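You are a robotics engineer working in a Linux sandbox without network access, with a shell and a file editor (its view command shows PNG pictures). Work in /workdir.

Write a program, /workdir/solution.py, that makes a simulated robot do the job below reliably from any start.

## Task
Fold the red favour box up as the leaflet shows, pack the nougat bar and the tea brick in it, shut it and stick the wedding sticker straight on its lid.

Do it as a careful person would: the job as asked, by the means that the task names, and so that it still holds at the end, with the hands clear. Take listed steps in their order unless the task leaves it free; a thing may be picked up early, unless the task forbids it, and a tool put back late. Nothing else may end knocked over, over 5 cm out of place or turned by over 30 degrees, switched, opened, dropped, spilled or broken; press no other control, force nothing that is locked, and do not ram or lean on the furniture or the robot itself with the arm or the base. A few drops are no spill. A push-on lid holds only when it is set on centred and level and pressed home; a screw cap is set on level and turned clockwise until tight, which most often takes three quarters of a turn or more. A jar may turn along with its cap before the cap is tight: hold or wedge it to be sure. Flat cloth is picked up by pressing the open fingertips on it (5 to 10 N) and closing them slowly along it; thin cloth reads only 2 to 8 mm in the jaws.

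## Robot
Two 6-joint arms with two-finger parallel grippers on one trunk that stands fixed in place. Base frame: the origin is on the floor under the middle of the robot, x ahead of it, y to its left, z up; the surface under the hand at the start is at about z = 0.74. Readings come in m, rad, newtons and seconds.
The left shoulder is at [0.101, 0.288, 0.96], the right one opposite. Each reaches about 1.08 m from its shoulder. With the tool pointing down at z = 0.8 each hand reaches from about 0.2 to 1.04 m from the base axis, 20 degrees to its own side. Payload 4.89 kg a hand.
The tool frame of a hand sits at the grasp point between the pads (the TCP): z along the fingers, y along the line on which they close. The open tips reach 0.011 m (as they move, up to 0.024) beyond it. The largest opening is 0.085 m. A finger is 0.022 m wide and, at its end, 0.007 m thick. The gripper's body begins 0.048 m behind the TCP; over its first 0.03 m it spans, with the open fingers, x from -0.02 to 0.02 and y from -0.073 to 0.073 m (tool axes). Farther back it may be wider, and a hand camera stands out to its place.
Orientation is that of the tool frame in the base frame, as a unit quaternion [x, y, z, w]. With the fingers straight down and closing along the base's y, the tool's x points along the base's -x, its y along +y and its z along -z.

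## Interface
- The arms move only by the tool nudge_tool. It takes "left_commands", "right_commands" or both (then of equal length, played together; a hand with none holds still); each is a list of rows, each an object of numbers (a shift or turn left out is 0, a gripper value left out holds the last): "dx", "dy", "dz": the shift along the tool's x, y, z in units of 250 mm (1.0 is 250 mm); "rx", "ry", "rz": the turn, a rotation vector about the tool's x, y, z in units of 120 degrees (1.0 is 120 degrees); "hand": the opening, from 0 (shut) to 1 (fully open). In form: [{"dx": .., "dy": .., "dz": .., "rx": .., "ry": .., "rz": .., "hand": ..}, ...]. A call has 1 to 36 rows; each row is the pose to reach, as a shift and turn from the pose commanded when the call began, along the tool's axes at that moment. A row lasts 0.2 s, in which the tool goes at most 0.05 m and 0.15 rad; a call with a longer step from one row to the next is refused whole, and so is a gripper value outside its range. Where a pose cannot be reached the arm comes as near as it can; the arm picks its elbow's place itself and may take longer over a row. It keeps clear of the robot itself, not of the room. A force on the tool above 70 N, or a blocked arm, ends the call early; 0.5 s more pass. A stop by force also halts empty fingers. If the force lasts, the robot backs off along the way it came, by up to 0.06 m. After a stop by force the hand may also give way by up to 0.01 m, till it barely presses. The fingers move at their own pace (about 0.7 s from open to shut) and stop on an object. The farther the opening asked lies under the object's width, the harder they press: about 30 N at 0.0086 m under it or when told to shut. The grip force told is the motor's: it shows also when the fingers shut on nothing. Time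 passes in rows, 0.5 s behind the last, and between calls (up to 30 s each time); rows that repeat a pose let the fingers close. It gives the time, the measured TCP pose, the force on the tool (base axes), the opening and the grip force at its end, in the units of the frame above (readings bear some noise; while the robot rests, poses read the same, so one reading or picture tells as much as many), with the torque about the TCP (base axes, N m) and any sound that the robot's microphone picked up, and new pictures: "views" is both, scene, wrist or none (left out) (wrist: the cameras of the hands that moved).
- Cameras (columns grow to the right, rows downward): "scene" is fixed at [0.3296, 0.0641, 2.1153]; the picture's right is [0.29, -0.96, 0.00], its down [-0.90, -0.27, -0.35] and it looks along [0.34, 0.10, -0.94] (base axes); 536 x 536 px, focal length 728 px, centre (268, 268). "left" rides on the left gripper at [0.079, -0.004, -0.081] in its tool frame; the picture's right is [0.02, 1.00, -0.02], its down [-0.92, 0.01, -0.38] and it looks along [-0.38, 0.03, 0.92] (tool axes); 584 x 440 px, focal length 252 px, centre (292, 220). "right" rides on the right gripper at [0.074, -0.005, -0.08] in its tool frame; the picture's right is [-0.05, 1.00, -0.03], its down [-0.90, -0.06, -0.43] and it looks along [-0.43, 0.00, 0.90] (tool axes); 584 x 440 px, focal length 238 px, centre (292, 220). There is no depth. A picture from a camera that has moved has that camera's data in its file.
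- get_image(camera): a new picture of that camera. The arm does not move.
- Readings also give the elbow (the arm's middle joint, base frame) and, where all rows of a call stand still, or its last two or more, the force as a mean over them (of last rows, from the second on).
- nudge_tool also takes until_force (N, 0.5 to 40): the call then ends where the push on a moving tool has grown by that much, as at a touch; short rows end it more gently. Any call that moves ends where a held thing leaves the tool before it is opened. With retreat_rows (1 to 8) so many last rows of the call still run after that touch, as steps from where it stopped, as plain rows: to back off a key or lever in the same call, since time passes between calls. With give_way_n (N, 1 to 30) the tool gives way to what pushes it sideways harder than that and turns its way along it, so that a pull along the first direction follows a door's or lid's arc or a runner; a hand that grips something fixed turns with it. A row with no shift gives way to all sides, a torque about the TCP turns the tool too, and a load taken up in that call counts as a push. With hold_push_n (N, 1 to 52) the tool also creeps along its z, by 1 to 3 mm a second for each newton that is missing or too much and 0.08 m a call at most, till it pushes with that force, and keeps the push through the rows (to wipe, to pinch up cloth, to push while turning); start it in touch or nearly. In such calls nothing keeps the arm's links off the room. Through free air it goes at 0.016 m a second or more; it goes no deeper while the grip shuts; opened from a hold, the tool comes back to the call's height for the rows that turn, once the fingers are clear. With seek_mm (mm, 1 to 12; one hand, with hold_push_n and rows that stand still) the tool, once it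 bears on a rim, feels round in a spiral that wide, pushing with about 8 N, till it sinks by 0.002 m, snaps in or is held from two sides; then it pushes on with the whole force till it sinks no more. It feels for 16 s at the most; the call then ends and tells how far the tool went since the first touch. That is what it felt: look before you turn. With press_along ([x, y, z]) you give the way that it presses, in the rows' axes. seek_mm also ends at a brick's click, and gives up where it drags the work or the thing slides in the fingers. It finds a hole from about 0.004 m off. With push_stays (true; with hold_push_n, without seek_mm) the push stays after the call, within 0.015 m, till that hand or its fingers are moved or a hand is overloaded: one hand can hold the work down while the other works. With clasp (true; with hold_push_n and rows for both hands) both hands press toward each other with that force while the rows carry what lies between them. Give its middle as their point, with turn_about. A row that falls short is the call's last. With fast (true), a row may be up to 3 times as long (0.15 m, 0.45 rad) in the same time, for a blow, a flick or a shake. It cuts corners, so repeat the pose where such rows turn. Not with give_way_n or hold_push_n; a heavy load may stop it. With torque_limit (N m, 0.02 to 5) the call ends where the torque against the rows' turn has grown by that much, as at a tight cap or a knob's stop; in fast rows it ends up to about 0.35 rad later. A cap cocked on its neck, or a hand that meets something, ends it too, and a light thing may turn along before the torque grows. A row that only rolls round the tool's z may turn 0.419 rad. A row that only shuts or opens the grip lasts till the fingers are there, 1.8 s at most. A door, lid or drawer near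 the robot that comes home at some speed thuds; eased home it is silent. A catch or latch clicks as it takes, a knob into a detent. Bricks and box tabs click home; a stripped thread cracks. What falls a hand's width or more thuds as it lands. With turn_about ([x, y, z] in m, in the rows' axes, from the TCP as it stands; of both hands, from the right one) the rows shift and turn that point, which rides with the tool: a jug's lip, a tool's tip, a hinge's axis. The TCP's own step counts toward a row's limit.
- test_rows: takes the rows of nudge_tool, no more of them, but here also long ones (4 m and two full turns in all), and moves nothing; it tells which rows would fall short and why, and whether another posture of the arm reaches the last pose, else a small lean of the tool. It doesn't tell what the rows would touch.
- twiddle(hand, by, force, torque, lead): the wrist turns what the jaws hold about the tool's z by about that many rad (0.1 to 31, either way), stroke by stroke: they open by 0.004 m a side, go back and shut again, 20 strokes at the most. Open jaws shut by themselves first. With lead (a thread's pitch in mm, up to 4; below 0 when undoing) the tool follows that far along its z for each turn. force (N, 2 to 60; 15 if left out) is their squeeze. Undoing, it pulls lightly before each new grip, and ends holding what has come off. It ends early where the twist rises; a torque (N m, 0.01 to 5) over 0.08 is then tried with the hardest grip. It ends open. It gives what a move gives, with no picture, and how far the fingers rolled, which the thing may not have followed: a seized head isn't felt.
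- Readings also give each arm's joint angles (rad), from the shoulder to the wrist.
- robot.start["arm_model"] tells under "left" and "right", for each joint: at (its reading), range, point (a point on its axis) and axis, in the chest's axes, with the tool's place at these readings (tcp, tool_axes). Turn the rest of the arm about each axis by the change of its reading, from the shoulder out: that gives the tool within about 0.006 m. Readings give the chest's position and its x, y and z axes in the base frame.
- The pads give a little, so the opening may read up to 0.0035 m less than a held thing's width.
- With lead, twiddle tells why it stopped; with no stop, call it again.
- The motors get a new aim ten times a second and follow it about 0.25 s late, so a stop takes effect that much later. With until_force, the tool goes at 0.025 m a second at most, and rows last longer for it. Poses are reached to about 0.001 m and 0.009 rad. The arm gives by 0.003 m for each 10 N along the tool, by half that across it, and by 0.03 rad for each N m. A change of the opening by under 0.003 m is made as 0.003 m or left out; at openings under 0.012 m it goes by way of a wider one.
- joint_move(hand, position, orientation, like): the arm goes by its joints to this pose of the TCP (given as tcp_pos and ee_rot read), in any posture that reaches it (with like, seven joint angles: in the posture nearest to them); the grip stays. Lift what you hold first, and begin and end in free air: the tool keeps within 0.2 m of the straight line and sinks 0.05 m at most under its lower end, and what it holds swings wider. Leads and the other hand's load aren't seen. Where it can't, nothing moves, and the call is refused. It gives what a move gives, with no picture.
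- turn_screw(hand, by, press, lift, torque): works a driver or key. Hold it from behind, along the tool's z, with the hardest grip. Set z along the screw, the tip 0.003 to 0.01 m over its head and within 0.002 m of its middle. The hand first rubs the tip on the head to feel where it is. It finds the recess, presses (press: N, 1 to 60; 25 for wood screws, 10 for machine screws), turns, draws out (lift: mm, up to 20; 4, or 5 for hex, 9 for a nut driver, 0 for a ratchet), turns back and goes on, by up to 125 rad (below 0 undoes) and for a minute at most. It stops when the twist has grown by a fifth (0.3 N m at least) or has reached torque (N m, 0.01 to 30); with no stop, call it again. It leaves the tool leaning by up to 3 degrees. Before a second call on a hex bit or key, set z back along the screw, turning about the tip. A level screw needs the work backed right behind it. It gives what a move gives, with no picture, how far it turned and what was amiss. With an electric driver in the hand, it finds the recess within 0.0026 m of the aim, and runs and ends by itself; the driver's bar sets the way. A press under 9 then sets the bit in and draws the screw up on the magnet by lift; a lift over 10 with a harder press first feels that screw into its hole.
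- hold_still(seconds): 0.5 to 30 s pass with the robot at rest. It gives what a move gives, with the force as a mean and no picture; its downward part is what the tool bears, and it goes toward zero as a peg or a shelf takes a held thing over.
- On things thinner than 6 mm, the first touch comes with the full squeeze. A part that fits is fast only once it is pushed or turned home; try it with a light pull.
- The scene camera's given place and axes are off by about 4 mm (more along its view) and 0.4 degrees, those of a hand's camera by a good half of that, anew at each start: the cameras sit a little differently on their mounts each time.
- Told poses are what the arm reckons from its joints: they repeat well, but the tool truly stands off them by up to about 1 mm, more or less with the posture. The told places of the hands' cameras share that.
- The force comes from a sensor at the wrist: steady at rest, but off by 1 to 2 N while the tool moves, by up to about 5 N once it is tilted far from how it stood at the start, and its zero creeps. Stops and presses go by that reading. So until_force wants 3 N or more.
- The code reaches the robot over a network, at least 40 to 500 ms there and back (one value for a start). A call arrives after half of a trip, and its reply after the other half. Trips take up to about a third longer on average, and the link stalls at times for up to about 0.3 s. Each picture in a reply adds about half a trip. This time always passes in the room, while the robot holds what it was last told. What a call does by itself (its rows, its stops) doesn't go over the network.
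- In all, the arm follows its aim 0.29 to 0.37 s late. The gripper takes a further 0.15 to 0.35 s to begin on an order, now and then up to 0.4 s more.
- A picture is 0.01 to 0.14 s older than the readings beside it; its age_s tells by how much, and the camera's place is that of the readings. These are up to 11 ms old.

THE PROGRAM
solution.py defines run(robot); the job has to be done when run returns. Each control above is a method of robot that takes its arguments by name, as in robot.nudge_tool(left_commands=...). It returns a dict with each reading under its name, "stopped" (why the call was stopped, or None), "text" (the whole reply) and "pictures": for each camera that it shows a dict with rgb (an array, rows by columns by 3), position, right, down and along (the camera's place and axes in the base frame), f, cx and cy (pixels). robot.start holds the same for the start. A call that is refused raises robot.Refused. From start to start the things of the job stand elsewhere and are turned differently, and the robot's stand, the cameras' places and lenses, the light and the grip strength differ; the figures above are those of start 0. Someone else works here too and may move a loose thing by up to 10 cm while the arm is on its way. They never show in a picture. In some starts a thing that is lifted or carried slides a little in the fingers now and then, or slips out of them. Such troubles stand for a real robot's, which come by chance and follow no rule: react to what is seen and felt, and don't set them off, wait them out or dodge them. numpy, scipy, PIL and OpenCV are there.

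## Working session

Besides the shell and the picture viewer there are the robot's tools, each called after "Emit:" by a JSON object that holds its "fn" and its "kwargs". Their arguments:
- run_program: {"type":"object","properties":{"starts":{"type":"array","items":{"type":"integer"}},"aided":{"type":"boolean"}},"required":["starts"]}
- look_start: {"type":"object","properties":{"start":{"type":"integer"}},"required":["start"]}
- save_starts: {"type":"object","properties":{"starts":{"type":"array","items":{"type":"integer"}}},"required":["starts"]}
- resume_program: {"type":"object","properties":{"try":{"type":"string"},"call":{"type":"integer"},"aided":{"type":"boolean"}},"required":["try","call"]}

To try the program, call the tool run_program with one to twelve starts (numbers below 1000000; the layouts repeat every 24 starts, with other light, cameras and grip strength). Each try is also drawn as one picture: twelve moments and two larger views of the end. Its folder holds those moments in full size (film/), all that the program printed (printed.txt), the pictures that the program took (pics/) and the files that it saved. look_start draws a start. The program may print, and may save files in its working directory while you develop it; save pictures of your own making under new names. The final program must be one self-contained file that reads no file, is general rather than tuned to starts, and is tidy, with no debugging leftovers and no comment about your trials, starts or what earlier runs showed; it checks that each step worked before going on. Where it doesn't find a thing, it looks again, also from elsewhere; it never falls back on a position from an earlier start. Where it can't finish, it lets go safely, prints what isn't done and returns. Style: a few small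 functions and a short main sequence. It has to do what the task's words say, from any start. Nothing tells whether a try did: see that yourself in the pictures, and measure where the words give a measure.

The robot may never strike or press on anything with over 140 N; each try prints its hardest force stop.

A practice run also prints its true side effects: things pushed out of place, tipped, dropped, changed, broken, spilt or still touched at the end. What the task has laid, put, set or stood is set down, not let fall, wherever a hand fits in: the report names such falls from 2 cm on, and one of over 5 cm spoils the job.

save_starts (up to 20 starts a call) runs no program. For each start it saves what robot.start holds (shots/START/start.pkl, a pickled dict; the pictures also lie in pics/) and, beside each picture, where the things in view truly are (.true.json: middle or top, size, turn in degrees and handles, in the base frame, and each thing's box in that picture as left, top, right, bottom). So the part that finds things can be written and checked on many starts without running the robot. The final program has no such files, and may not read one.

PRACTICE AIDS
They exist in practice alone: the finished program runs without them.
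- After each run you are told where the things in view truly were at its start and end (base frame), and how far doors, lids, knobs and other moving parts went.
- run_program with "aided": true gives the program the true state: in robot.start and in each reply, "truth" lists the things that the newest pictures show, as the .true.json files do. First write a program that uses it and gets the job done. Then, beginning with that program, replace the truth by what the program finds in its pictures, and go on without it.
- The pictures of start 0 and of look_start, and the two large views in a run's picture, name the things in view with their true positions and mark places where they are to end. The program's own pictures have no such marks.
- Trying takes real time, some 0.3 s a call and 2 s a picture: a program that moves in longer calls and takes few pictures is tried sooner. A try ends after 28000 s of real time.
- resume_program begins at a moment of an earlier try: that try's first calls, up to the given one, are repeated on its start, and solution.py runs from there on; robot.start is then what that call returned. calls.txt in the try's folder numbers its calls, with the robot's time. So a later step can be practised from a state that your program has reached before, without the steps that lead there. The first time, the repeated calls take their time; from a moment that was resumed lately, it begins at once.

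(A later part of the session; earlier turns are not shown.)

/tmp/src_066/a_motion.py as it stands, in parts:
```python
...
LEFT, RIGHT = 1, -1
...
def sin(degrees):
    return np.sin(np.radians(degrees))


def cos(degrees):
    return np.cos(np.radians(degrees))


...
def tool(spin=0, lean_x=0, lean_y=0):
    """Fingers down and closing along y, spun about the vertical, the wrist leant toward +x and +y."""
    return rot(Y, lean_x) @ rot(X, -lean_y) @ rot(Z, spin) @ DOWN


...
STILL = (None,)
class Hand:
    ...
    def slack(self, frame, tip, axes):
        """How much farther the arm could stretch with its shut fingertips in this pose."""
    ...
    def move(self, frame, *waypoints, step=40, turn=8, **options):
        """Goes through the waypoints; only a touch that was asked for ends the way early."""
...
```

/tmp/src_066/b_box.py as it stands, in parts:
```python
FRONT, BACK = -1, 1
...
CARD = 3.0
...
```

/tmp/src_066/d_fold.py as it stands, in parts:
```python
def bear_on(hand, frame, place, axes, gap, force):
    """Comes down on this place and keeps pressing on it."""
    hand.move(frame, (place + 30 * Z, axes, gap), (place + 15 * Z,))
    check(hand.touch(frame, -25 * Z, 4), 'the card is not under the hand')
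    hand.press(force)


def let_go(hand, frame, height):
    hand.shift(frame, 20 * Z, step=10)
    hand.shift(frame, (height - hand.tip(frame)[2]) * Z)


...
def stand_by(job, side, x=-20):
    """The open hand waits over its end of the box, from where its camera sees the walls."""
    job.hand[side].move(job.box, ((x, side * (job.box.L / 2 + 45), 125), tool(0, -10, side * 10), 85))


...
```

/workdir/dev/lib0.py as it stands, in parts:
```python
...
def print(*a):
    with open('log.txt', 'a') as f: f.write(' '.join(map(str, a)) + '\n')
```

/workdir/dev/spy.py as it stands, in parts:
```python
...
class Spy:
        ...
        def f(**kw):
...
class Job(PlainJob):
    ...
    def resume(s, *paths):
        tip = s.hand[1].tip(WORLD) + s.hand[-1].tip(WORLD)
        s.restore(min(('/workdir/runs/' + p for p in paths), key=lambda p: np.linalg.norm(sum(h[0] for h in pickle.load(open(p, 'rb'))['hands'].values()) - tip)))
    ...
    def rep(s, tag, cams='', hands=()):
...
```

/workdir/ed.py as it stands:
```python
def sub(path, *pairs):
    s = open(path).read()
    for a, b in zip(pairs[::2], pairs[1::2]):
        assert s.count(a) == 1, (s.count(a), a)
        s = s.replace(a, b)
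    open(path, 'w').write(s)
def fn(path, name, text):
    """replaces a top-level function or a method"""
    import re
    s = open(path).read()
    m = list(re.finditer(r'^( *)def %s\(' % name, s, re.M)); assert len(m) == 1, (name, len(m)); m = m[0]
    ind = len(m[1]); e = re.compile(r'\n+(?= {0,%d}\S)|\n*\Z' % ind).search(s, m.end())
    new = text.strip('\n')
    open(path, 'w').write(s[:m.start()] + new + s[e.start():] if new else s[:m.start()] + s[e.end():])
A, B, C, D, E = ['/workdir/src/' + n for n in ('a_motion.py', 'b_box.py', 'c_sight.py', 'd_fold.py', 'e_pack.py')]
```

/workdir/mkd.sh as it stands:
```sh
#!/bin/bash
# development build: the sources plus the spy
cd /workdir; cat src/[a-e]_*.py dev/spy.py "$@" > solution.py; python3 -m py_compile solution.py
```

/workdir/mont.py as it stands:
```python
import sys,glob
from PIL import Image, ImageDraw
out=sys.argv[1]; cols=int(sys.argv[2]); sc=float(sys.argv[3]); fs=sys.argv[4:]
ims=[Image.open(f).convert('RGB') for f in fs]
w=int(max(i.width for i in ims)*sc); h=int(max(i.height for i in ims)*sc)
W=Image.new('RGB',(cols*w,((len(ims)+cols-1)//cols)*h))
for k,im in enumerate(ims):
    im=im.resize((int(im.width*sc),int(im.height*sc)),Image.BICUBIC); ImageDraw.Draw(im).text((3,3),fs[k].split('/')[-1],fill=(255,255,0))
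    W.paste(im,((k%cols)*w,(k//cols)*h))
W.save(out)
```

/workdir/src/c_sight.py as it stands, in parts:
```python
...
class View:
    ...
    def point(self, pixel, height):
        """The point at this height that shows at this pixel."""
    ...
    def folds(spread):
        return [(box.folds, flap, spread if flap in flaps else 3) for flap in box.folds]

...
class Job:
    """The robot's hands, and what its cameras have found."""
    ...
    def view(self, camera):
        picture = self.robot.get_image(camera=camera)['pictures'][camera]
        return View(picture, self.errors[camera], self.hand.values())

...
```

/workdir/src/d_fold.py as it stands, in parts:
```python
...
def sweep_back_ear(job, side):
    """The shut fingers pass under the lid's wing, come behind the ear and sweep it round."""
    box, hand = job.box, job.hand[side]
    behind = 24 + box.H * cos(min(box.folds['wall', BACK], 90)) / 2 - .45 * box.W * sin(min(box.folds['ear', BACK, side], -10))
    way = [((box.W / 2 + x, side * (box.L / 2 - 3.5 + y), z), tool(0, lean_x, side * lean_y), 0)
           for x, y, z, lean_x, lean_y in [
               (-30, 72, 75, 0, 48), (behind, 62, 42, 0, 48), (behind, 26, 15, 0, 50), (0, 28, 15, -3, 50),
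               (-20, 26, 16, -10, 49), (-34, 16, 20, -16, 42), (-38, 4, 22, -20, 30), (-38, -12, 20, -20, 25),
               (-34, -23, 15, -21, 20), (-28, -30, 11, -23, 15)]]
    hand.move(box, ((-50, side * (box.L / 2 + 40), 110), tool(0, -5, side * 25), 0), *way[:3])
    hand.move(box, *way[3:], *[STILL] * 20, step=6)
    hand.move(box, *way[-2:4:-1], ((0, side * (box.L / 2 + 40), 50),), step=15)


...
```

```bash
cd /workdir; cat > dev/x.py <<'E'


def main(robot):
    job = Job(robot); job.resume('068_start78/0122_look.pkl', '068_start80/0112_look.pkl'); job.TOL = 1
    box = job.box; side = LEFT if box.folds['ear', FRONT, LEFT] > 40 else RIGHT if ('ear', FRONT, LEFT) in box.folds else RIGHT
E
cat > dev/x.py <<'E'


def main(robot):
    job = Job(robot); job.resume('068_start78/0122_look.pkl', '068_start80/0112_look.pkl'); job.TOL = 1
    box = job.box; side = LEFT if ('ear', FRONT, LEFT) in box.folds else RIGHT; hand = job.hand[side]
    job.view('scene')
    behind = 24 + box.H * cos(min(box.folds['wall', BACK], 90)) / 2 - .45 * box.W * sin(min(box.folds['ear', BACK, side], -10))
    way = [((box.W / 2 + x, side * (box.L / 2 - 3.5 + y), z), tool(0, lean_x, side * lean_y), 0)
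           for x, y, z, lean_x, lean_y in [
               (-30, 72, 75, 0, 48), (10, 67, 58, 0, 48), (behind, 62, 42, 0, 48), (behind, 44, 28, 0, 49), (behind, 26, 15, 0, 50), (25, 27, 15, -1, 50), (12, 27, 15, -2, 50), (0, 28, 15, -3, 50),
               (-20, 26, 16, -10, 49), (-34, 16, 20, -16, 42), (-38, 4, 22, -20, 30), (-38, -12, 20, -20, 25),
               (-34, -23, 15, -21, 20), (-28, -30, 11, -23, 15)]]
    hand.move(box, ((-50, side * (box.L / 2 + 40), 110), tool(0, -5, side * 25), 0))
    for k, w in enumerate(way):
        hand.move(box, w, step=10); job.rep(str(k) + ' %.0f' % hand.slack(box, w[0], w[1]), 's' + hand.name[0], [side])
E
./mkd.sh dev/x.py
```

```text
(no output)
```

Emit:
{"fn": "resume_program", "kwargs": {"try": "068_start78", "call": 122, "aided": true}}

```text
start 78: the program ran to its end; ended at 280 s after 45 calls; force stops 0; side effects: fav box right dust is still touched; fav box right back ear is still touched; fav box left inner is still touched; picture: runs/069_start78/film.png
truly, at the start (base frame, m): red favour box middle [0.763, -0.092, 0.749], turned -117.0 degrees; nougat bar middle [1.002, 0.125, 0.757], turned -27.0 degrees; red favour box inside top [0.767, -0.094, 0.75], turned -117.0 degrees; tea brick middle [0.995, 0.01, 0.757], turned -23.0 degrees; wedding sticker middle [0.943, -0.456, 0.822], turned -104.0 degrees; red favour box left front ear middle [0.74, 0.055, 0.749], turned to -0.0 degrees (shut 90.0, open 0.0); red favour box left inner wall middle [0.856, 0.088, 0.749], turned to 0.0 degrees (shut 90.0, open 0.0); red favour box left wall top middle [0.84, 0.057, 0.749], turned to 0.0 degrees (shut 90.0, open 0.0); red favour box left outer wall middle [0.824, 0.025, 0.749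], turned to -0.0 degrees (shut 90.0, open 0.0); red favour box front wall middle [0.684, -0.051, 0.749], turned to 0.0 degrees (shut 90.0, open 0.0); red favour box right inner wall middle [0.67, -0.271, 0.749], turned to 0.0 degrees (shut 90.0, open 0.0); red favour box right wall top middle [0.686, -0.24, 0.749], turned to 0.0 degrees (shut 90.0, open 0.0); red favour box right front ear middle [0.63, -0.158, 0.749], turned to -0.0 degrees (shut 90.0, open 0.0); red favour box right outer wall middle [0.703, -0.208, 0.749], turned to -0.0 degrees (shut 90.0, open 0.0); red favour box left back ear middle [0.897, -0.026, 0.749], turned to 0.0 degrees (shut 90.0, open 0.0); red favour box right back ear middle [0.786, -0.239, 0.749], turned to 0.0 degrees (shut 90.0, open 0.0)
truly, at the end (base frame, m): red favour box middle [0.74, -0.127, 0.749], turned -93.0 degrees; nougat bar middle [1.002, 0.125, 0.757], turned -27.0 degrees; red favour box inside top [0.745, -0.127, 0.75], turned -93.0 degrees; tea brick middle [0.995, 0.01, 0.757], turned -23.0 degrees; wedding sticker middle [0.943, -0.456, 0.822], turned -104.0 degrees; red favour box left inner wall middle [0.749, 0.075, 0.749], turned to 0.2 degrees (shut 90.0, open 0.0); red favour box left wall top middle [0.748, 0.04, 0.749], turned to -0.2 degrees (shut 90.0, open 0.0); red favour box right back ear middle [0.79, -0.202, 0.782], turned to 151.6 degrees (shut 90.0, open 0.0); red favour box left outer wall middle [0.746, 0.004, 0.749], turned to -0.0 degrees (shut 90.0, open 0.0); red favour box right front ear middle [0.699, -0.226, 0.783], turned to 77.7 degrees (shut 90.0, open 0.0); red favour box right outer wall middle [0.734, -0.258, 0.749], turned to -0.0 degrees (shut 90.0, open 0.0); red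 favour box back wall middle [0.805, -0.13, 0.781], turned to 75.6 degrees (shut 90.0, open 0.0); red favour box right wall top middle [0.733, -0.294, 0.749], turned to 0.0 degrees (shut 90.0, open 0.0); red favour box right lid wing middle [0.798, -0.213, 0.871], turned to 98.4 degrees (shut 90.0, open 0.0); red favour box left front ear middle [0.681, -0.005, 0.779], turned to -7.7 degrees (shut 90.0, open 0.0); red favour box left back ear middle [0.815, -0.011, 0.778], turned to -11.9 degrees (shut 90.0, open 0.0)
truly, parts that move: red favour box left front ear turns from 90 (shut) to 0 (open) degrees: -0 at the start, -20.8 to -0 on the way, -7.7 at the end; red favour box left inner wall turns from 90 (shut) to 0 (open) degrees: 0 at the start, 0 to 0.5 on the way, 0.2 at the end; red favour box left wall top turns from 90 (shut) to 0 (open) degrees: 0 at the start, -0.2 to 0.2 on the way, -0.2 at the end; red favour box left outer wall turns from 90 (shut) to 0 (open) degrees: -0 at the start, -0.7 to 2 on the way, -0 at the end; red favour box front wall turns from 90 (shut) to 0 (open) degrees: 0 at the start, -18.4 to 145.6 on the way, 81.9 at the end; red favour box right inner wall turns from 90 (shut) to 0 (open) degrees: 0 at the start, 0 to 0 on the way, 0 at the end; red favour box right wall top turns from 90 (shut) to 0 (open) degrees: 0 at the start, 0 to 0 on the way, 0 at the end; red favour box right front ear turns from 90 (shut) to 0 (open) degrees: -0 at the start, -20.8 to 137.2 on the way, 77.7 at the end
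```

```bash
cd /workdir; d=$(ls -d runs/* | tail -1); echo $d; cat $d/log.txt; ls $d/pics | grep png | tr '\n' ' '
```

```text
runs/069_start78
 #128 0 218 26,-168,74 f1,-0,0 g0 Lbe=-12 Lfe=-8 Rbe=-12 Rfe=78 Rw=1
 #131 1 180 67,-162,59 f1,-0,0 g0 
 #134 2 151 97,-158,42 f2,0,0 g0 
 #137 3 153 98,-138,29 f1,-1,0 g0 
 #140 4 154 98,-121,15 f1,-1,0 g0 
 #143 5 173 82,-123,16 f2,-0,0 g0 Rbe=-7
 #146 6 189 69,-123,17 f2,-4,5 g0 Rbe=6
 #149 7 204 57,-122,13 f4,-1,0 g0 Rbe=22
 #152 8 248 36,-121,16 f4,-0,-1 g0 box -12,-0,1/-4/0 Rbe=33
 #155 9 287 23,-112,20 f1,-2,0 g0 box -13,-0,2/-4/1 Lo=1 Rbe=66
 #158 10 308 18,-101,23 f2,-7,2 g0 box -14,-0,3/-4/2 Rbe=101
 #161 11 304 19,-82,20 f-0,-3,1 g0 box -4,5,3/-1/2 B=81 Rbe=117 Rw=53
 #164 12 299 22,-71,15 f-1,-2,2 g0 box -4,5,0/-1/0 B=76 Lo=-0 Rbe=137 Rw=81
 #167 13 295 28,-65,11 f-1,-1,1 g0 box -4,5,0/-1/0 Rbe=152 Rw=98
DONE 54
150_right.png 153_scene.png 156_scene.png 157_right.png 159_scene.png 160_right.png 162_scene.png 163_right.png 165_scene.png 166_right.png 168_scene.png 169_right.png 171_scene.png 172_right.png 174_scene.png 175_right.png 177_scene.png 178_right.png 180_scene.png 181_right.png 183_scene.png 184_right.png 186_scene.png 187_right.png 189_scene.png 190_right.png 192_scene.png 193_right.png 195_scene.png 196_right.png 
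```

```bash
cd /workdir; P=runs/069_start78/pics; python3 - <<'E'
from PIL import Image, ImageDraw
P='/workdir/runs/069_start78/pics/'
ns=[168,174,180,186,189,195]
W=Image.new('RGB',(3*440,2*(440+332)))
for k,n in enumerate(ns):
    a=Image.open(f'{P}{n}_scene.png').crop((250,160,470,380)).resize((440,440),Image.BICUBIC); b=Image.open(f'{P}{n+1}_right.png').resize((440,332))
    a=a.point(lambda v:int(255*(v/255)**.6)); b=b.point(lambda v:int(255*(v/255)**.6))
    W.paste(a,(k%3*440,k//3*772)); W.paste(b,(k%3*440,k//3*772+440))
W.save('/workdir/v/a.png')
E
```

```text
(no output)
```

View /workdir/v/a.png

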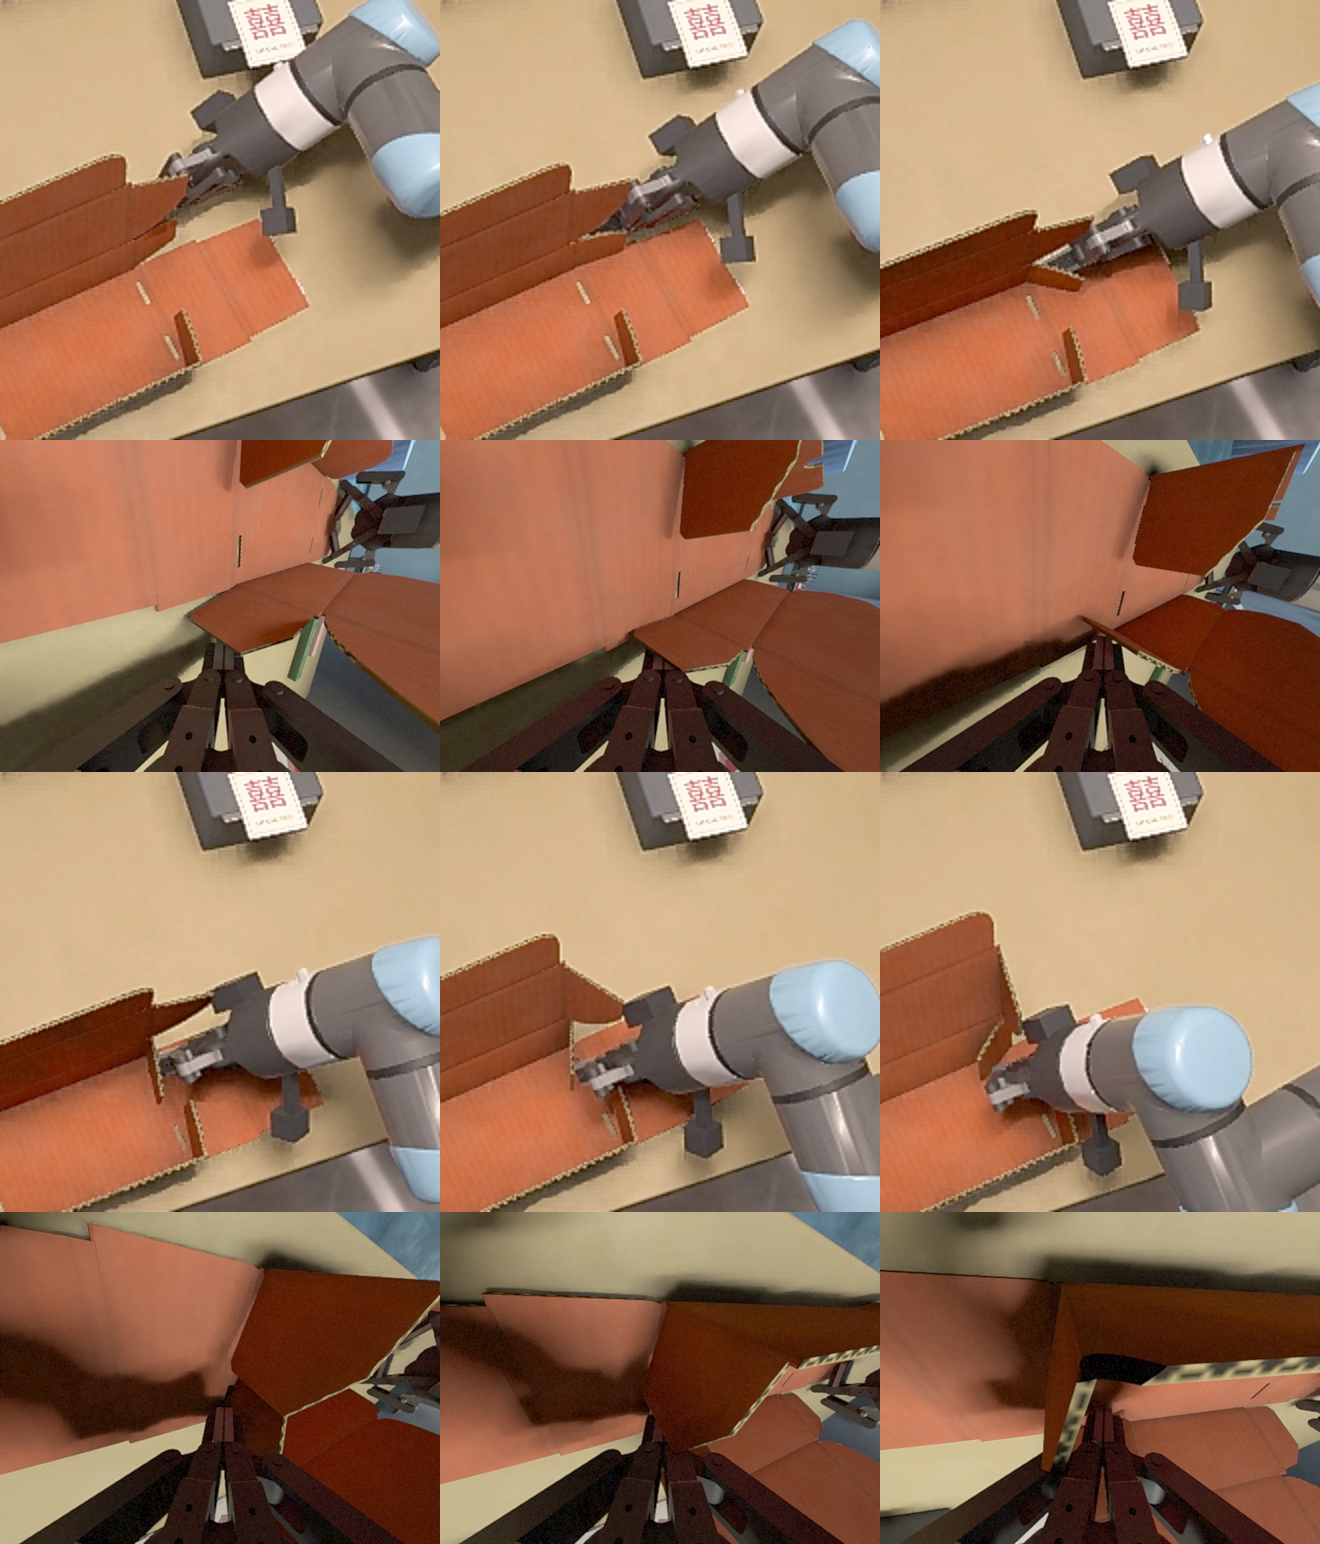

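```bash
cd /workdir; python3 - <<'E'
from ed import *
sub('dev/x.py',"""(-20, 26, 16, -10, 49), (-34, 16, 20, -16, 42), (-38, 4, 22, -20, 30), (-38, -12, 20, -20, 25),
               (-34, -23, 15, -21, 20), (-28, -30, 11, -23, 15)]]""","""(-20, 26, 16, -10, 50), (-34, 16, 18, -14, 50), (-38, 4, 18, -15, 50), (-38, -12, 18, -15, 50),
               (-34, -23, 15, -15, 49), (-27, -30, 11, -15, 48)]]""",
"(-30, 72, 75, 0, 48), (10, 67, 58, 0, 48), (behind, 62, 42, 0, 48), (behind, 44, 28, 0, 49), (behind, 26, 15, 0, 50), (25, 27, 15, -1, 50), (12, 27, 15, -2, 50),","(-30, 72, 75, 0, 48), (behind, 62, 42, 0, 48), (behind, 26, 15, 0, 50),")
open('dev/x.py','a').write("""    hand.move(box, *[STILL] * 15)
    hand.move(box, *way[-2:4:-1], ((0, side * (box.L / 2 + 40), 50),), step=15)
    stand_by(job, side); job.rep('end', 'slr', [side])
""")
E
./mkd.sh dev/x.py
cat > dev/mm.py <<'E'
import sys,glob
from PIL import Image
d=sorted(glob.glob('/workdir/runs/*'))[-1]; cam=sys.argv[1]; x,y=map(int,sys.argv[2:4])
sc=sorted(glob.glob(d+'/pics/*_scene.png')); ks=list(map(int,sys.argv[4:]))
W=Image.new('RGB',(400*min(len(ks),4),700*((len(ks)+3)//4)))
for i,k in enumerate(ks):
    n=int(sc[k].split('/')[-1][:3]); a=Image.open(sc[k]).crop((x,y,x+220,y+220)).resize((400,400),Image.BICUBIC)
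    g=[f for f in sorted(glob.glob(d+f'/pics/*_{cam}.png')) if int(f.split('/')[-1][:3])>=n][0]; b=Image.open(g).resize((400,300))
    W.paste(a.point(lambda v:int(255*(v/255)**.6)),(i%4*400,i//4*700)); W.paste(b.point(lambda v:int(255*(v/255)**.6)),(i%4*400,i//4*700+400))
W.save('/workdir/v/a.png')
E
```

```text
(no output)
```

Emit:
{"fn": "resume_program", "kwargs": {"try": "068_start78", "call": 122, "aided": true}}

```text
start 78: the program ran to its end; ended at 284 s after 39 calls; force stops 0; side effects: fav box left inner is still touched; picture: runs/070_start78/film.png
truly, at the start (base frame, m): red favour box middle [0.763, -0.092, 0.749], turned -117.0 degrees; nougat bar middle [1.002, 0.125, 0.757], turned -27.0 degrees; red favour box inside top [0.767, -0.094, 0.75], turned -117.0 degrees; tea brick middle [0.995, 0.01, 0.757], turned -23.0 degrees; wedding sticker middle [0.943, -0.456, 0.822], turned -104.0 degrees; red favour box left front ear middle [0.74, 0.055, 0.749], turned to -0.0 degrees (shut 90.0, open 0.0); red favour box left inner wall middle [0.856, 0.088, 0.749], turned to 0.0 degrees (shut 90.0, open 0.0); red favour box left wall top middle [0.84, 0.057, 0.749], turned to 0.0 degrees (shut 90.0, open 0.0); red favour box left outer wall middle [0.824, 0.025, 0.749], turned to -0.0 degrees (shut 90.0, open 0.0); red favour box front wall middle [0.684, -0.051, 0.749], turned to 0.0 degrees (shut 90.0, open 0.0); red favour box right inner wall middle [0.67, -0.271, 0.749], turned to 0.0 degrees (shut 90.0, open 0.0); red favour box right wall top middle [0.686, -0.24, 0.749], turned to 0.0 degrees (shut 90.0, open 0.0); red favour box right front ear middle [0.63, -0.158, 0.749], turned to -0.0 degrees (shut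 90.0, open 0.0); red favour box right outer wall middle [0.703, -0.208, 0.749], turned to -0.0 degrees (shut 90.0, open 0.0); red favour box left back ear middle [0.897, -0.026, 0.749], turned to 0.0 degrees (shut 90.0, open 0.0); red favour box right back ear middle [0.786, -0.239, 0.749], turned to 0.0 degrees (shut 90.0, open 0.0)
truly, at the end (base frame, m): red favour box middle [0.734, -0.132, 0.749], turned -94.0 degrees; nougat bar middle [1.002, 0.125, 0.757], turned -27.0 degrees; red favour box inside top [0.738, -0.132, 0.751], turned -94.0 degrees; tea brick middle [0.995, 0.01, 0.757], turned -23.0 degrees; wedding sticker middle [0.943, -0.456, 0.822], turned -104.0 degrees; red favour box left inner wall middle [0.749, 0.07, 0.749], turned to 0.2 degrees (shut 90.0, open 0.0); red favour box left wall top middle [0.747, 0.035, 0.749], turned to -0.2 degrees (shut 90.0, open 0.0); red favour box left outer wall middle [0.744, -0.001, 0.749], turned to -0.0 degrees (shut 90.0, open 0.0); red favour box right lid wing middle [0.818, -0.25, 0.864], turned to 0.9 degrees (shut 90.0, open 0.0); red favour box left front ear middle [0.679, -0.008, 0.779], turned to -7.7 degrees (shut 90.0, open 0.0); red favour box left back ear middle [0.814, -0.018, 0.777], turned to -11.9 degrees (shut 90.0, open 0.0); red favour box right front ear middle [0.689, -0.229, 0.783], turned to 77.7 degrees (shut 90.0, open 0.0); red favour box right back ear middle [0.77, -0.226, 0.786], turned to 99.8 degrees (shut 90.0, open 0.0); red favour box right outer wall middle [0.724, -0.263, 0.749], turned to -0.0 degrees (shut 90.0, open 0.0); red favour box right wall top middle [0.721, -0.299, 0.749], turned to 0.2 degrees (shut 90.0, open 0.0); red favour box right inner wall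 middle [0.719, -0.334, 0.749], turned to 0.1 degrees (shut 90.0, open 0.0)
truly, parts that move: red favour box left front ear turns from 90 (shut) to 0 (open) degrees: -0 at the start, -7.7 to -0 on the way, -7.7 at the end; red favour box left inner wall turns from 90 (shut) to 0 (open) degrees: 0 at the start, 0 to 0.2 on the way, 0.2 at the end; red favour box left wall top turns from 90 (shut) to 0 (open) degrees: 0 at the start, -0.2 to 0 on the way, -0.2 at the end; red favour box left outer wall turns from 90 (shut) to 0 (open) degrees: -0 at the start, -0 to 0.4 on the way, -0 at the end; red favour box front wall turns from 90 (shut) to 0 (open) degrees: 0 at the start, 0 to 0 on the way, 0 at the end; red favour box right inner wall turns from 90 (shut) to 0 (open) degrees: 0 at the start, 0 to 0.1 on the way, 0.1 at the end; red favour box right wall top turns from 90 (shut) to 0 (open) degrees: 0 at the start, 0 to 0.2 on the way, 0.2 at the end; red favour box right front ear turns from 90 (shut) to 0 (open) degrees: -0 at the start, -0 to 77.7 on the way, 77.7 at the end
```

```bash
cd /workdir; d=$(ls -d runs/* | tail -1); echo $d; cat $d/log.txt; python3 dev/mm.py right 250 160 -6 -5 -4 -2
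```

```text
runs/070_start78
 #128 0 218 27,-167,75 f1,-1,1 g0 Lbe=-12 Lfe=-8 Rbe=-12 Rfe=78 Rw=1
 #131 1 151 98,-157,42 f1,-0,0 g0 
 #134 2 154 97,-121,16 f1,-1,-0 g0 
 #137 3 204 58,-123,15 f3,0,0 g0 Rbe=18
 #140 4 247 36,-121,17 f3,-1,-0 g0 box -10,-0,1/-3/0 Rbe=37
 #143 5 274 22,-112,17 f2,-2,-1 g0 box -12,-0,0/-3/0 Rbe=68
 #146 6 280 19,-101,18 f3,-5,1 g0 box -12,-0,0/-4/0 Rbe=89
 #149 7 280 19,-81,18 f0,-1,1 g0 box -11,-0,0/-3/0 B=80 Rbe=142
 #152 8 276 22,-72,15 f0,-1,0 g0 box -11,-0,0/-3/0 B=78 Rbe=160
 #155 9 268 30,-66,12 f-1,-2,1 g0 box -9,-0,0/-3/0 B=72 Rbe=172
 #161 end -20,-143,126 f0,0,-1 g85 box -9,-0,0/-3/0 Rbe=100
DONE 53
```

View /workdir/v/a.png

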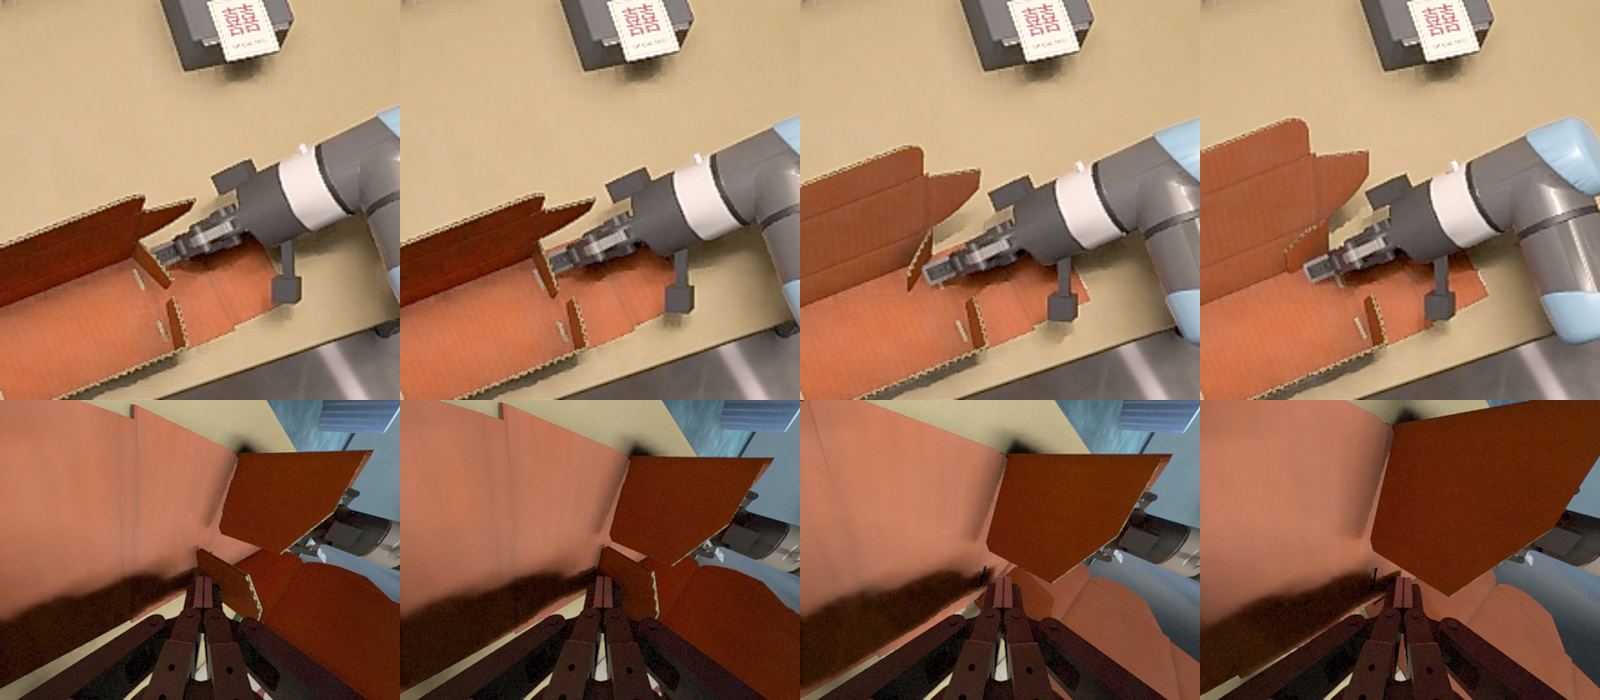

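```bash
cd /workdir; python3 - <<'E'
from ed import *
sub('dev/x.py',"""    job.view('scene')
""","""    job.view('scene')
    other = job.hand[-side]; let_go(other, box, 40)
    bear_on(other, box, np.array([0, -side * (box.L / 2 + box.H + 20), CARD]), tool(90 * side, 0, -side * 6), 76, 45)
    job.rep('hold', 'slr', [-side])
""")
E
./mkd.sh dev/x.py; grep -h "bear_on" runs/068_start78/trace.txt
```

```text
#24 bear_on:781 l:21,28,20.1 f-0,-0,1 g49.5 
#25 bear_on:782 l:21,28,10.6 f-0,-1,2 g49.5 T
#26 bear_on:783 l:21,28,10.2 f-2,-1,11 g50.4 
#35 bear_on:781 l:19,25,17.7 f0,-0,1 g49.5 
#36 bear_on:782 l:20,25,10.8 f0,-1,2 g49.5 T
#37 bear_on:783 l:20,25,10.1 f-3,-2,13 g50.8 
#62 bear_on:781 l:160,60,18.3 f-0,0,1 g0.0 
#63 bear_on:782 l:160,60,10.5 f0,-0,2 g0.0 T
#64 bear_on:783 l:160,60,9.9 f-10,2,30 g0.0 
#65 bear_on:783 l:160,60,9.9 f-6,2,29 g0.0 
#66 bear_on:783 l:160,60,9.9 f-3,1,30 g0.0 
#76 bear_on:781 l:1,192,17.7 f-1,0,-0 g55.7 
#77 bear_on:782 l:1,192,5.5 f-1,-0,1 g55.7 T
#78 bear_on:783 l:2,192,1.8 f-7,2,41 g63.6 
#79 bear_on:783 l:1,191,0.5 f-7,1,43 g67.1 
#80 bear_on:783 l:1,191,-13.2 f-3,-2,28 g88.0 
#132 bear_on:781 r:0,-191,18.1 f0,0,0 g54.3 
#133 bear_on:782 r:-0,-192,4.5 f1,1,0 g54.3 T
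#134 bear_on:783 r:1,-191,1.0 f-8,2,42 g63.1 
#135 bear_on:783 r:0,-192,0.4 f-6,3,44 g64.5 
#136 bear_on:783 r:0,-191,-4.1 f-4,2,33 g74.8 
#167 bear_on:781 l:-22,27,18.3 f-0,0,1 g0.0 
#168 bear_on:782 l:-22,27,5.9 f0,1,2 g0.0 T
#169 bear_on:783 l:-22,27,4.8 f-10,8,44 g0.0 
#170 bear_on:783 l:-22,27,4.8 f-5,5,45 g0.0 
#171 bear_on:783 l:-22,27,4.8 f-4,2,46 g0.0 
#200 bear_on:781 l:-0,192,18.3 f-0,0,1 g54.8 
#201 bear_on:782 l:0,192,5.4 f-0,-0,1 g54.8 T
#202 bear_on:783 l:1,191,1.8 f-8,2,41 g63.6 
#203 bear_on:783 l:0,191,1.0 f-7,0,43 g65.6 
#204 bear_on:783 l:0,190,-9.4 f1,-4,22 g85.6 
```

Emit:
{"fn": "resume_program", "kwargs": {"try": "068_start78", "call": 122, "aided": true}}

```text
start 78: the program ran to its end; ended at 297 s after 50 calls; force stops 0; side effects: fav box left inner is still touched; picture: runs/071_start78/film.png
truly, at the start (base frame, m): red favour box middle [0.763, -0.092, 0.749], turned -117.0 degrees; nougat bar middle [1.002, 0.125, 0.757], turned -27.0 degrees; red favour box inside top [0.767, -0.094, 0.75], turned -117.0 degrees; tea brick middle [0.995, 0.01, 0.757], turned -23.0 degrees; wedding sticker middle [0.943, -0.456, 0.822], turned -104.0 degrees; red favour box left front ear middle [0.74, 0.055, 0.749], turned to -0.0 degrees (shut 90.0, open 0.0); red favour box left inner wall middle [0.856, 0.088, 0.749], turned to 0.0 degrees (shut 90.0, open 0.0); red favour box left wall top middle [0.84, 0.057, 0.749], turned to 0.0 degrees (shut 90.0, open 0.0); red favour box left outer wall middle [0.824, 0.025, 0.749], turned to -0.0 degrees (shut 90.0, open 0.0); red favour box front wall middle [0.684, -0.051, 0.749], turned to 0.0 degrees (shut 90.0, open 0.0); red favour box right inner wall middle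 [0.67, -0.271, 0.749], turned to 0.0 degrees (shut 90.0, open 0.0); red favour box right wall top middle [0.686, -0.24, 0.749], turned to 0.0 degrees (shut 90.0, open 0.0); red favour box right front ear middle [0.63, -0.158, 0.749], turned to -0.0 degrees (shut 90.0, open 0.0); red favour box right outer wall middle [0.703, -0.208, 0.749], turned to -0.0 degrees (shut 90.0, open 0.0); red favour box left back ear middle [0.897, -0.026, 0.749], turned to 0.0 degrees (shut 90.0, open 0.0); red favour box right back ear middle [0.786, -0.239, 0.749], turned to 0.0 degrees (shut 90.0, open 0.0)
truly, at the end (base frame, m): red favour box middle [0.743, -0.132, 0.749], turned -92.0 degrees; nougat bar middle [1.002, 0.125, 0.757], turned -27.0 degrees; red favour box inside top [0.748, -0.133, 0.751], turned -92.0 degrees; tea brick middle [0.995, 0.01, 0.757], turned -23.0 degrees; wedding sticker middle [0.943, -0.456, 0.822], turned -104.0 degrees; red favour box left wall top middle [0.748, 0.035, 0.749], turned to -0.4 degrees (shut 90.0, open 0.0); red favour box left inner wall middle [0.749, 0.07, 0.749], turned to 0.5 degrees (shut 90.0, open 0.0); red favour box left outer wall middle [0.747, -0.001, 0.749], turned to -0.0 degrees (shut 90.0, open 0.0); red favour box left front ear middle [0.682, -0.011, 0.779], turned to -7.7 degrees (shut 90.0, open 0.0); red favour box left back ear middle [0.814, -0.015, 0.779], turned to -11.8 degrees (shut 90.0, open 0.0); red favour box right lid wing middle [0.817, -0.246, 0.868], turned to 1.3 degrees (shut 90.0, open 0.0); red favour box right front ear middle [0.703, -0.232, 0.783], turned to 77.7 degrees (shut 90.0, open 0.0); red favour box right back ear middle [0.778, -0.23, 0.784], turned to 87.6 degrees (shut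 90.0, open 0.0); red favour box right outer wall middle [0.74, -0.264, 0.749], turned to -0.0 degrees (shut 90.0, open 0.0); red favour box right wall top middle [0.738, -0.299, 0.749], turned to 0.0 degrees (shut 90.0, open 0.0); red favour box right inner wall middle [0.737, -0.335, 0.749], turned to 0.0 degrees (shut 90.0, open 0.0)
truly, parts that move: red favour box left front ear turns from 90 (shut) to 0 (open) degrees: -0 at the start, -7.7 to -0 on the way, -7.7 at the end; red favour box left inner wall turns from 90 (shut) to 0 (open) degrees: 0 at the start, 0 to 0.5 on the way, 0.5 at the end; red favour box left wall top turns from 90 (shut) to 0 (open) degrees: 0 at the start, -0.4 to 0 on the way, -0.4 at the end; red favour box left outer wall turns from 90 (shut) to 0 (open) degrees: -0 at the start, -0 to -0 on the way, -0 at the end; red favour box front wall turns from 90 (shut) to 0 (open) degrees: 0 at the start, 0 to 0 on the way, 0 at the end; red favour box right inner wall turns from 90 (shut) to 0 (open) degrees: 0 at the start, 0 to 0 on the way, 0 at the end; red favour box right wall top turns from 90 (shut) to 0 (open) degrees: 0 at the start, 0 to 0 on the way, 0 at the end; red favour box right front ear turns from 90 (shut) to 0 (open) degrees: -0 at the start, -0 to 77.7 on the way, 77.7 at the end
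```

```bash
cd /workdir; d=$(ls -d runs/* | tail -1); echo $d; cat $d/log.txt; grep bear_on $d/trace.txt; grep -h -E "is_folded.*[LR]be=|fold_ears.*[LR]be=[0-9]" runs/06[5-8]*/log.txt | sed 's/.*is_folded//; s/.*fold_ears//' | tr '\n' ';'
```

```text
runs/071_start78
 #135 hold 1,183,-1 f-4,-0,45 g88 Lbe=-12 Lfe=-8 Rbe=-12 Rfe=78 Rw=1
 #139 0 218 26,-167,75 f2,0,-0 g0 
 #142 1 151 97,-157,42 f1,-1,0 g0 
 #145 2 154 98,-122,15 f2,0,0 g0 
 #148 3 204 57,-123,15 f4,0,0 g0 Rbe=25
 #151 4 247 37,-122,16 f3,-0,0 g0 Rbe=54
 #154 5 274 22,-111,18 f2,-1,-0 g0 Rbe=76
 #157 6 280 19,-100,18 f2,-1,-0 g0 Rbe=90
 #160 7 280 19,-83,19 f1,-2,0 g0 Rbe=120
 #163 8 276 22,-72,14 f0,-1,1 g0 B=89 Rbe=138
 #166 9 268 30,-65,11 f0,-1,1 g0 B=84 Rbe=153
 #172 end -20,-144,126 f-0,1,-0 g85 Rbe=88
DONE 61
#128 bear_on:781 l:0,183,18.4 f-1,0,0 g76.3 
#129 bear_on:782 l:1,183,5.2 f-1,-0,1 g76.3 T
#130 bear_on:783 l:1,183,-1.2 f-8,-1,39 g87.6 
#131 bear_on:783 l:1,183,-1.4 f-8,1,45 g88.0 
#132 bear_on:783 l:1,183,-1.4 f-4,-0,45 g88.0 
 Lbe=88(88)  ; Rbe=87(88)  ; Lbe=91(91)  ; Rbe=88(88)  ; Lbe=88(89)  ; Rbe=88(89)  ; mv -13,2/-4 Rbe=101(101)  ; Lbe=87(88)  ; Lbe=87(88)  ; Rbe=87(88)  ; Lbe=88(89)  ; Rbe=87(87)  ; Lbe=87(88)  ; Rbe=87(88)  ; Lbe=104(92)!!  ; Rbe=88(88)  ; mv -8,0/2 Lbe=96(97)  ; Rbe=88(88)  ; mv -7,-0/-2 Rbe=94(95)  ; Lbe=87(88)  ; Rbe=85(86) | Rw=54; mv -2,-5/0 Lbe=86(87) | Lw=55; mv 6,-27/7 err 12.7,-11.6/4.2!! tilt3/z5 Lbe=84(88) | Lo=-9 Lw=45; tilt1/z3 Rbe=88(89) | Rfe=68; Lbe=88(88)  ; Rbe=86(87)  ; Lbe=89(89)  ; Rbe=87(89)  ; Lbe=88(88)  ; Rbe=87(88)  ; mv -6,-0/2 Lbe=94(95)  ; Rbe=87(88)  ; Lbe=88(89)  ; Rbe=88(89)  ; mv -6,-0/-2 Rbe=93(94)  ; Lbe=88(88)  ; Lbe=88(89)  ; Rbe=87(88)  ; Lbe=88(89)  ; Rbe=87(88)  ;
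```

```bash
cd /workdir; d=runs/071_start78; f=$(ls $d/pics/*_left.png | head -1); g=$(ls $d/pics/*_right.png | sed -n 4p); h=$(ls $d/pics/*_scene.png | sed -n 2p); python3 mont.py v/a.png 3 1 $f $g $h; for d in runs/06[568]*; do echo $d $(grep -B1 -E "^#[0-9]+ (fold_long_walls|let_go|crease_rim)" $d/trace.txt | grep bear_on | awk '{print $3,$4,$5}' | grep -E ":-?[0-9],"); done | cut -c6-
```

```text
065_start52 r:1,-188,2.4 f-5,1,46 g59.3 l:1,188,2.1 f-6,1,46 g59.3 r:0,-189,2.5 f-3,2,46 g58.1
065_start53 r:-0,-181,-11.3 f0,5,20 g88.0 l:0,182,-12.7 f-5,-4,42 g88.0 r:-0,-181,-11.7 f-8,-1,44 g88.0
065_start55 r:-0,-191,2.1 f-6,0,46 g59.5 l:0,190,2.9 f-6,1,45 g59.5 r:1,-190,2.3 f-5,1,45 g59.2
065_start56 r:1,-184,1.4 f-6,-0,45 g61.2 l:-0,185,1.2 f-5,-0,44 g61.6 r:-0,-185,1.1 f-6,-0,46 g62.0
065_start57 r:0,-181,1.9 f-5,0,44 g59.8 l:0,182,2.1 f-6,-1,44 g59.0 r:1,-182,2.0 f-5,-2,45 g59.0
065_start58 r:-0,-188,1.2 f-5,-0,45 g62.4 l:0,189,1.5 f-6,-1,46 g61.2 r:1,-188,1.2 f-5,-1,45 g62.8
065_start60 r:1,-187,1.5 f-5,-1,45 g60.4 l:1,187,1.5 f-6,1,45 g61.2 r:1,-187,1.4 f-5,1,44 g60.4
065_start61 r:0,-194,2.7 f-6,1,46 g58.0 l:0,193,1.7 f-4,1,47 g61.2 r:1,-194,2.0 f-6,-0,44 g60.0
066_start62 r:-0,-182,2.8 f-4,-1,45 g57.6 l:-0,182,2.4 f-5,-1,43 g57.6 r:0,-182,2.8 f-5,-1,46 g58.0
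066_start63 r:1,-189,1.5 f-6,-0,45 g60.7 l:-0,189,0.5 f-5,-1,45 g63.6 r:1,-189,1.5 f-6,0,45 g62.0
066_start64 r:1,-181,2.4 f-4,-1,44 g59.6 l:-0,181,2.0 f-5,-1,46 g60.0 r:1,-182,2.5 f-5,-1,45 g59.6
066_start65 l:0,196,1.1 f-6,2,43 g62.3 r:1,-197,1.4 f-5,1,45 g61.2 l:0,196,1.4 f-6,-0,45 g61.2
066_start66 r:0,-177,1.9 f-5,-1,44 g59.3 l:0,178,2.3 f-5,-2,44 g58.9 r:0,-178,1.9 f-4,-0,45 g59.3
066_start67 r:0,-188,3.5 f-5,1,45 g57.5 l:1,188,3.2 f-4,0,44 g56.8 r:0,-187,3.4 f-5,1,45 g58.1
066_start68 r:-0,-190,1.7 f-5,1,45 g60.5 l:1,189,1.8 f-5,1,44 g60.5 r:0,-190,1.7 f-4,0,45 g60.0
066_start69 r:1,-183,2.1 f-5,-3,45 g59.2 l:1,183,1.9 f-6,-2,45 g59.2 r:0,-183,2.0 f-5,1,45 g59.2
066_start70 r:1,-184,2.1 f-5,1,46 g59.1 l:1,183,1.6 f-5,1,44 g58.1 r:1,-184,2.3 f-5,-2,46 g59.1
066_start71 l:1,183,2.5 f-5,-1,44 g57.9 r:0,-183,2.6 f-4,-2,45 g57.9 l:0,183,2.5 f-5,-1,46 g57.9
068_start78 l:1,191,-13.2 f-3,-2,28 g88.0 r:0,-191,-4.1 f-4,2,33 g74.8 l:0,190,-9.4 f1,-4,22 g85.6
068_start80 r:0,-185,2.7 f-5,-0,44 g58.0 l:-1,185,2.9 f-4,-0,44 g57.2
068_start84 r:-1,-187,1.7 f-5,-1,44 g59.6 l:1,187,2.2 f-6,1,45 g60.1 r:0,-187,1.9 f-6,-1,44 g59.6
068_start85 r:0,-194,1.8 f-6,1,45 g60.9 l:0,195,2.1 f-5,1,45 g60.0 r:0,-194,1.9 f-6,-1,45 g60.9
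068_start86 r:0,-181,2.0 f-4,-1,44 g60.0 l:1,181,1.3 f-7,1,44 g61.6 r:1,-182,1.8 f-5,1,43 g60.0
068_start87 r:1,-188,1.7 f-6,-1,45 g60.7 l:1,188,1.7 f-6,-1,45 g61.2 r:0,-188,1.1 f-4,0,44 g62.3
068_start88 r:-0,-183,1.5 f-6,-2,44 g61.2 l:1,182,1.5 f-5,-1,46 g61.2 r:0,-182,1.3 f-5,-2,45 g61.6
068_start89 l:-0,196,2.2 f-5,1,44 g61.6 r:1,-196,1.4 f-4,0,45 g62.1 l:0,195,2.3 f-5,1,44 g61.6
068_start90 r:1,-178,2.1 f-5,-1,45 g59.5 l:0,178,2.1 f-5,-1,44 g59.5 r:0,-178,2.2 f-5,-2,46 g59.2
068_start91 r:1,-188,2.5 f-5,-0,45 g58.4 l:0,189,2.3 f-5,-2,45 g58.8 r:0,-188,2.3 f-6,1,44 g58.8
```

View /workdir/v/a.png

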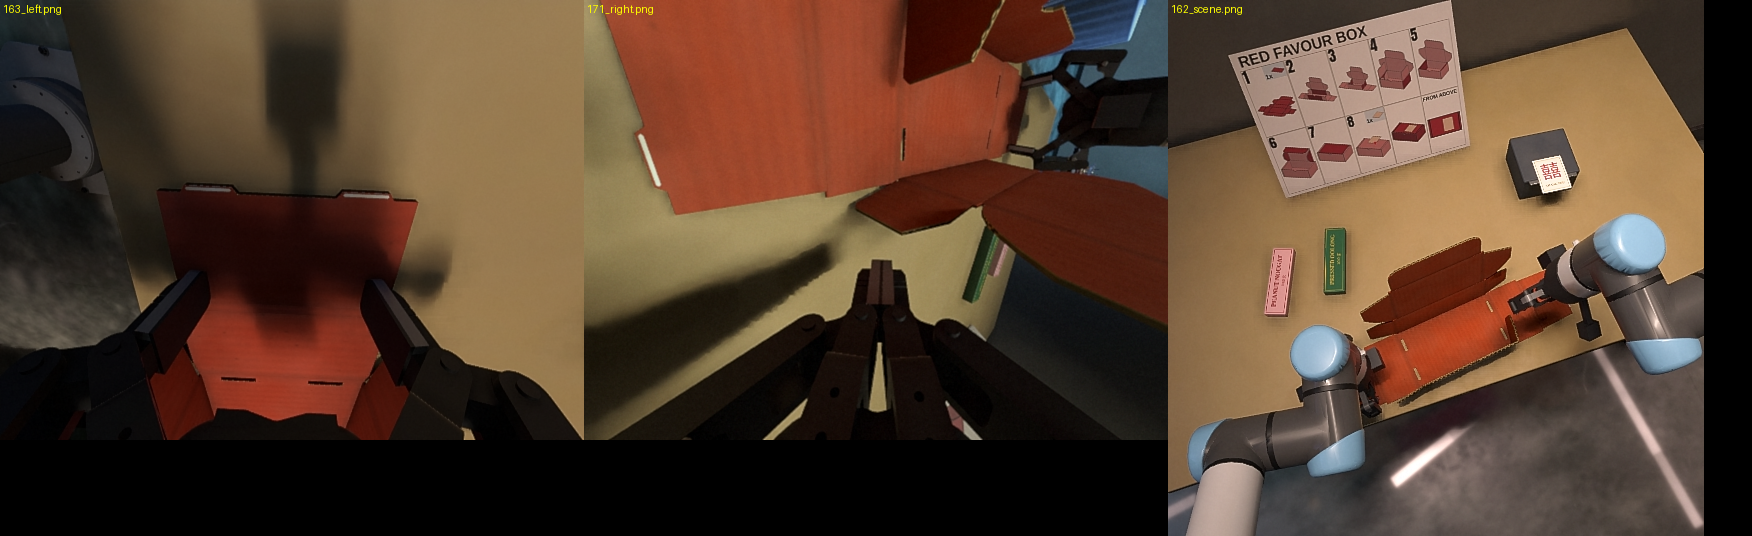

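```bash
cd /workdir; python3 - <<'E'
import pickle,glob,os
for d in sorted(glob.glob('runs/06[568]*')):
    out=[];last=None
    for f in sorted(glob.glob(d+'/*.pkl')):
        n=int(os.path.basename(f)[:4])
        if n<70 or n>290: continue
        p=pickle.load(open(f,'rb')); T=p['allT']
        s=tuple(round(T[k]['now']) if k in T else 0 for k in ('left lid wing','right lid wing'))
        if max(s)>75: break
        if last is None or max(abs(a-b) for a,b in zip(s,last))>1: out.append(f'{n}:{s[0]}/{s[1]}'); last=s
    b=p['after']['box']
    print(d[5:],'%.0f %.0f %.0f'%(b['L'],b['W'],b['H']),' '.join(out))
E
```

```text
065_start52 189 107 66 75:0/0 86:2/0
065_start53 191 117 59 86:0/0 97:3/0 120:1/0
065_start55 191 118 67 75:0/0
065_start56 179 108 67 86:0/0
065_start57 184 119 62 87:0/0 98:3/0 110:1/0
065_start58 189 115 66 74:0/1 85:3/1 97:1/1
065_start60 194 115 62 87:0/0 98:3/0 110:1/0
065_start61 202 108 65 86:0/0
066_start62 187 107 60 87:0/0
066_start63 197 117 62 87:0/0
066_start64 191 109 58 85:0/1 96:2/1
066_start65 198 117 69 86:0/0
066_start66 185 115 57 75:0/0 86:2/0
066_start67 204 110 58 74:0/0 85:3/0 97:1/0
066_start68 203 115 60 85:0/0 96:3/0 108:1/0
066_start69 186 108 62 84:0/0
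066_start70 185 114 64 74:0/0
066_start71 182 110 64 74:0/0 85:0/3 97:0/1
068_start78 197 114 65 85:0/0 130:0/54 160:55/54 213:55/60
068_start80 180 109 67 75:0/0 120:45/0 133:45/-17
068_start84 195 115 62 87:0/0 98:3/0 110:1/0
068_start85 203 108 65 85:0/0
068_start86 187 108 60 85:0/0 96:2/0
068_start87 196 117 62 85:0/0 96:3/0 108:1/0
068_start88 192 109 58 87:0/0
068_start89 198 117 69 86:0/0 97:0/4 109:0/1
068_start90 185 115 57 73:0/0 84:2/0
068_start91 203 110 58 76:0/0
```

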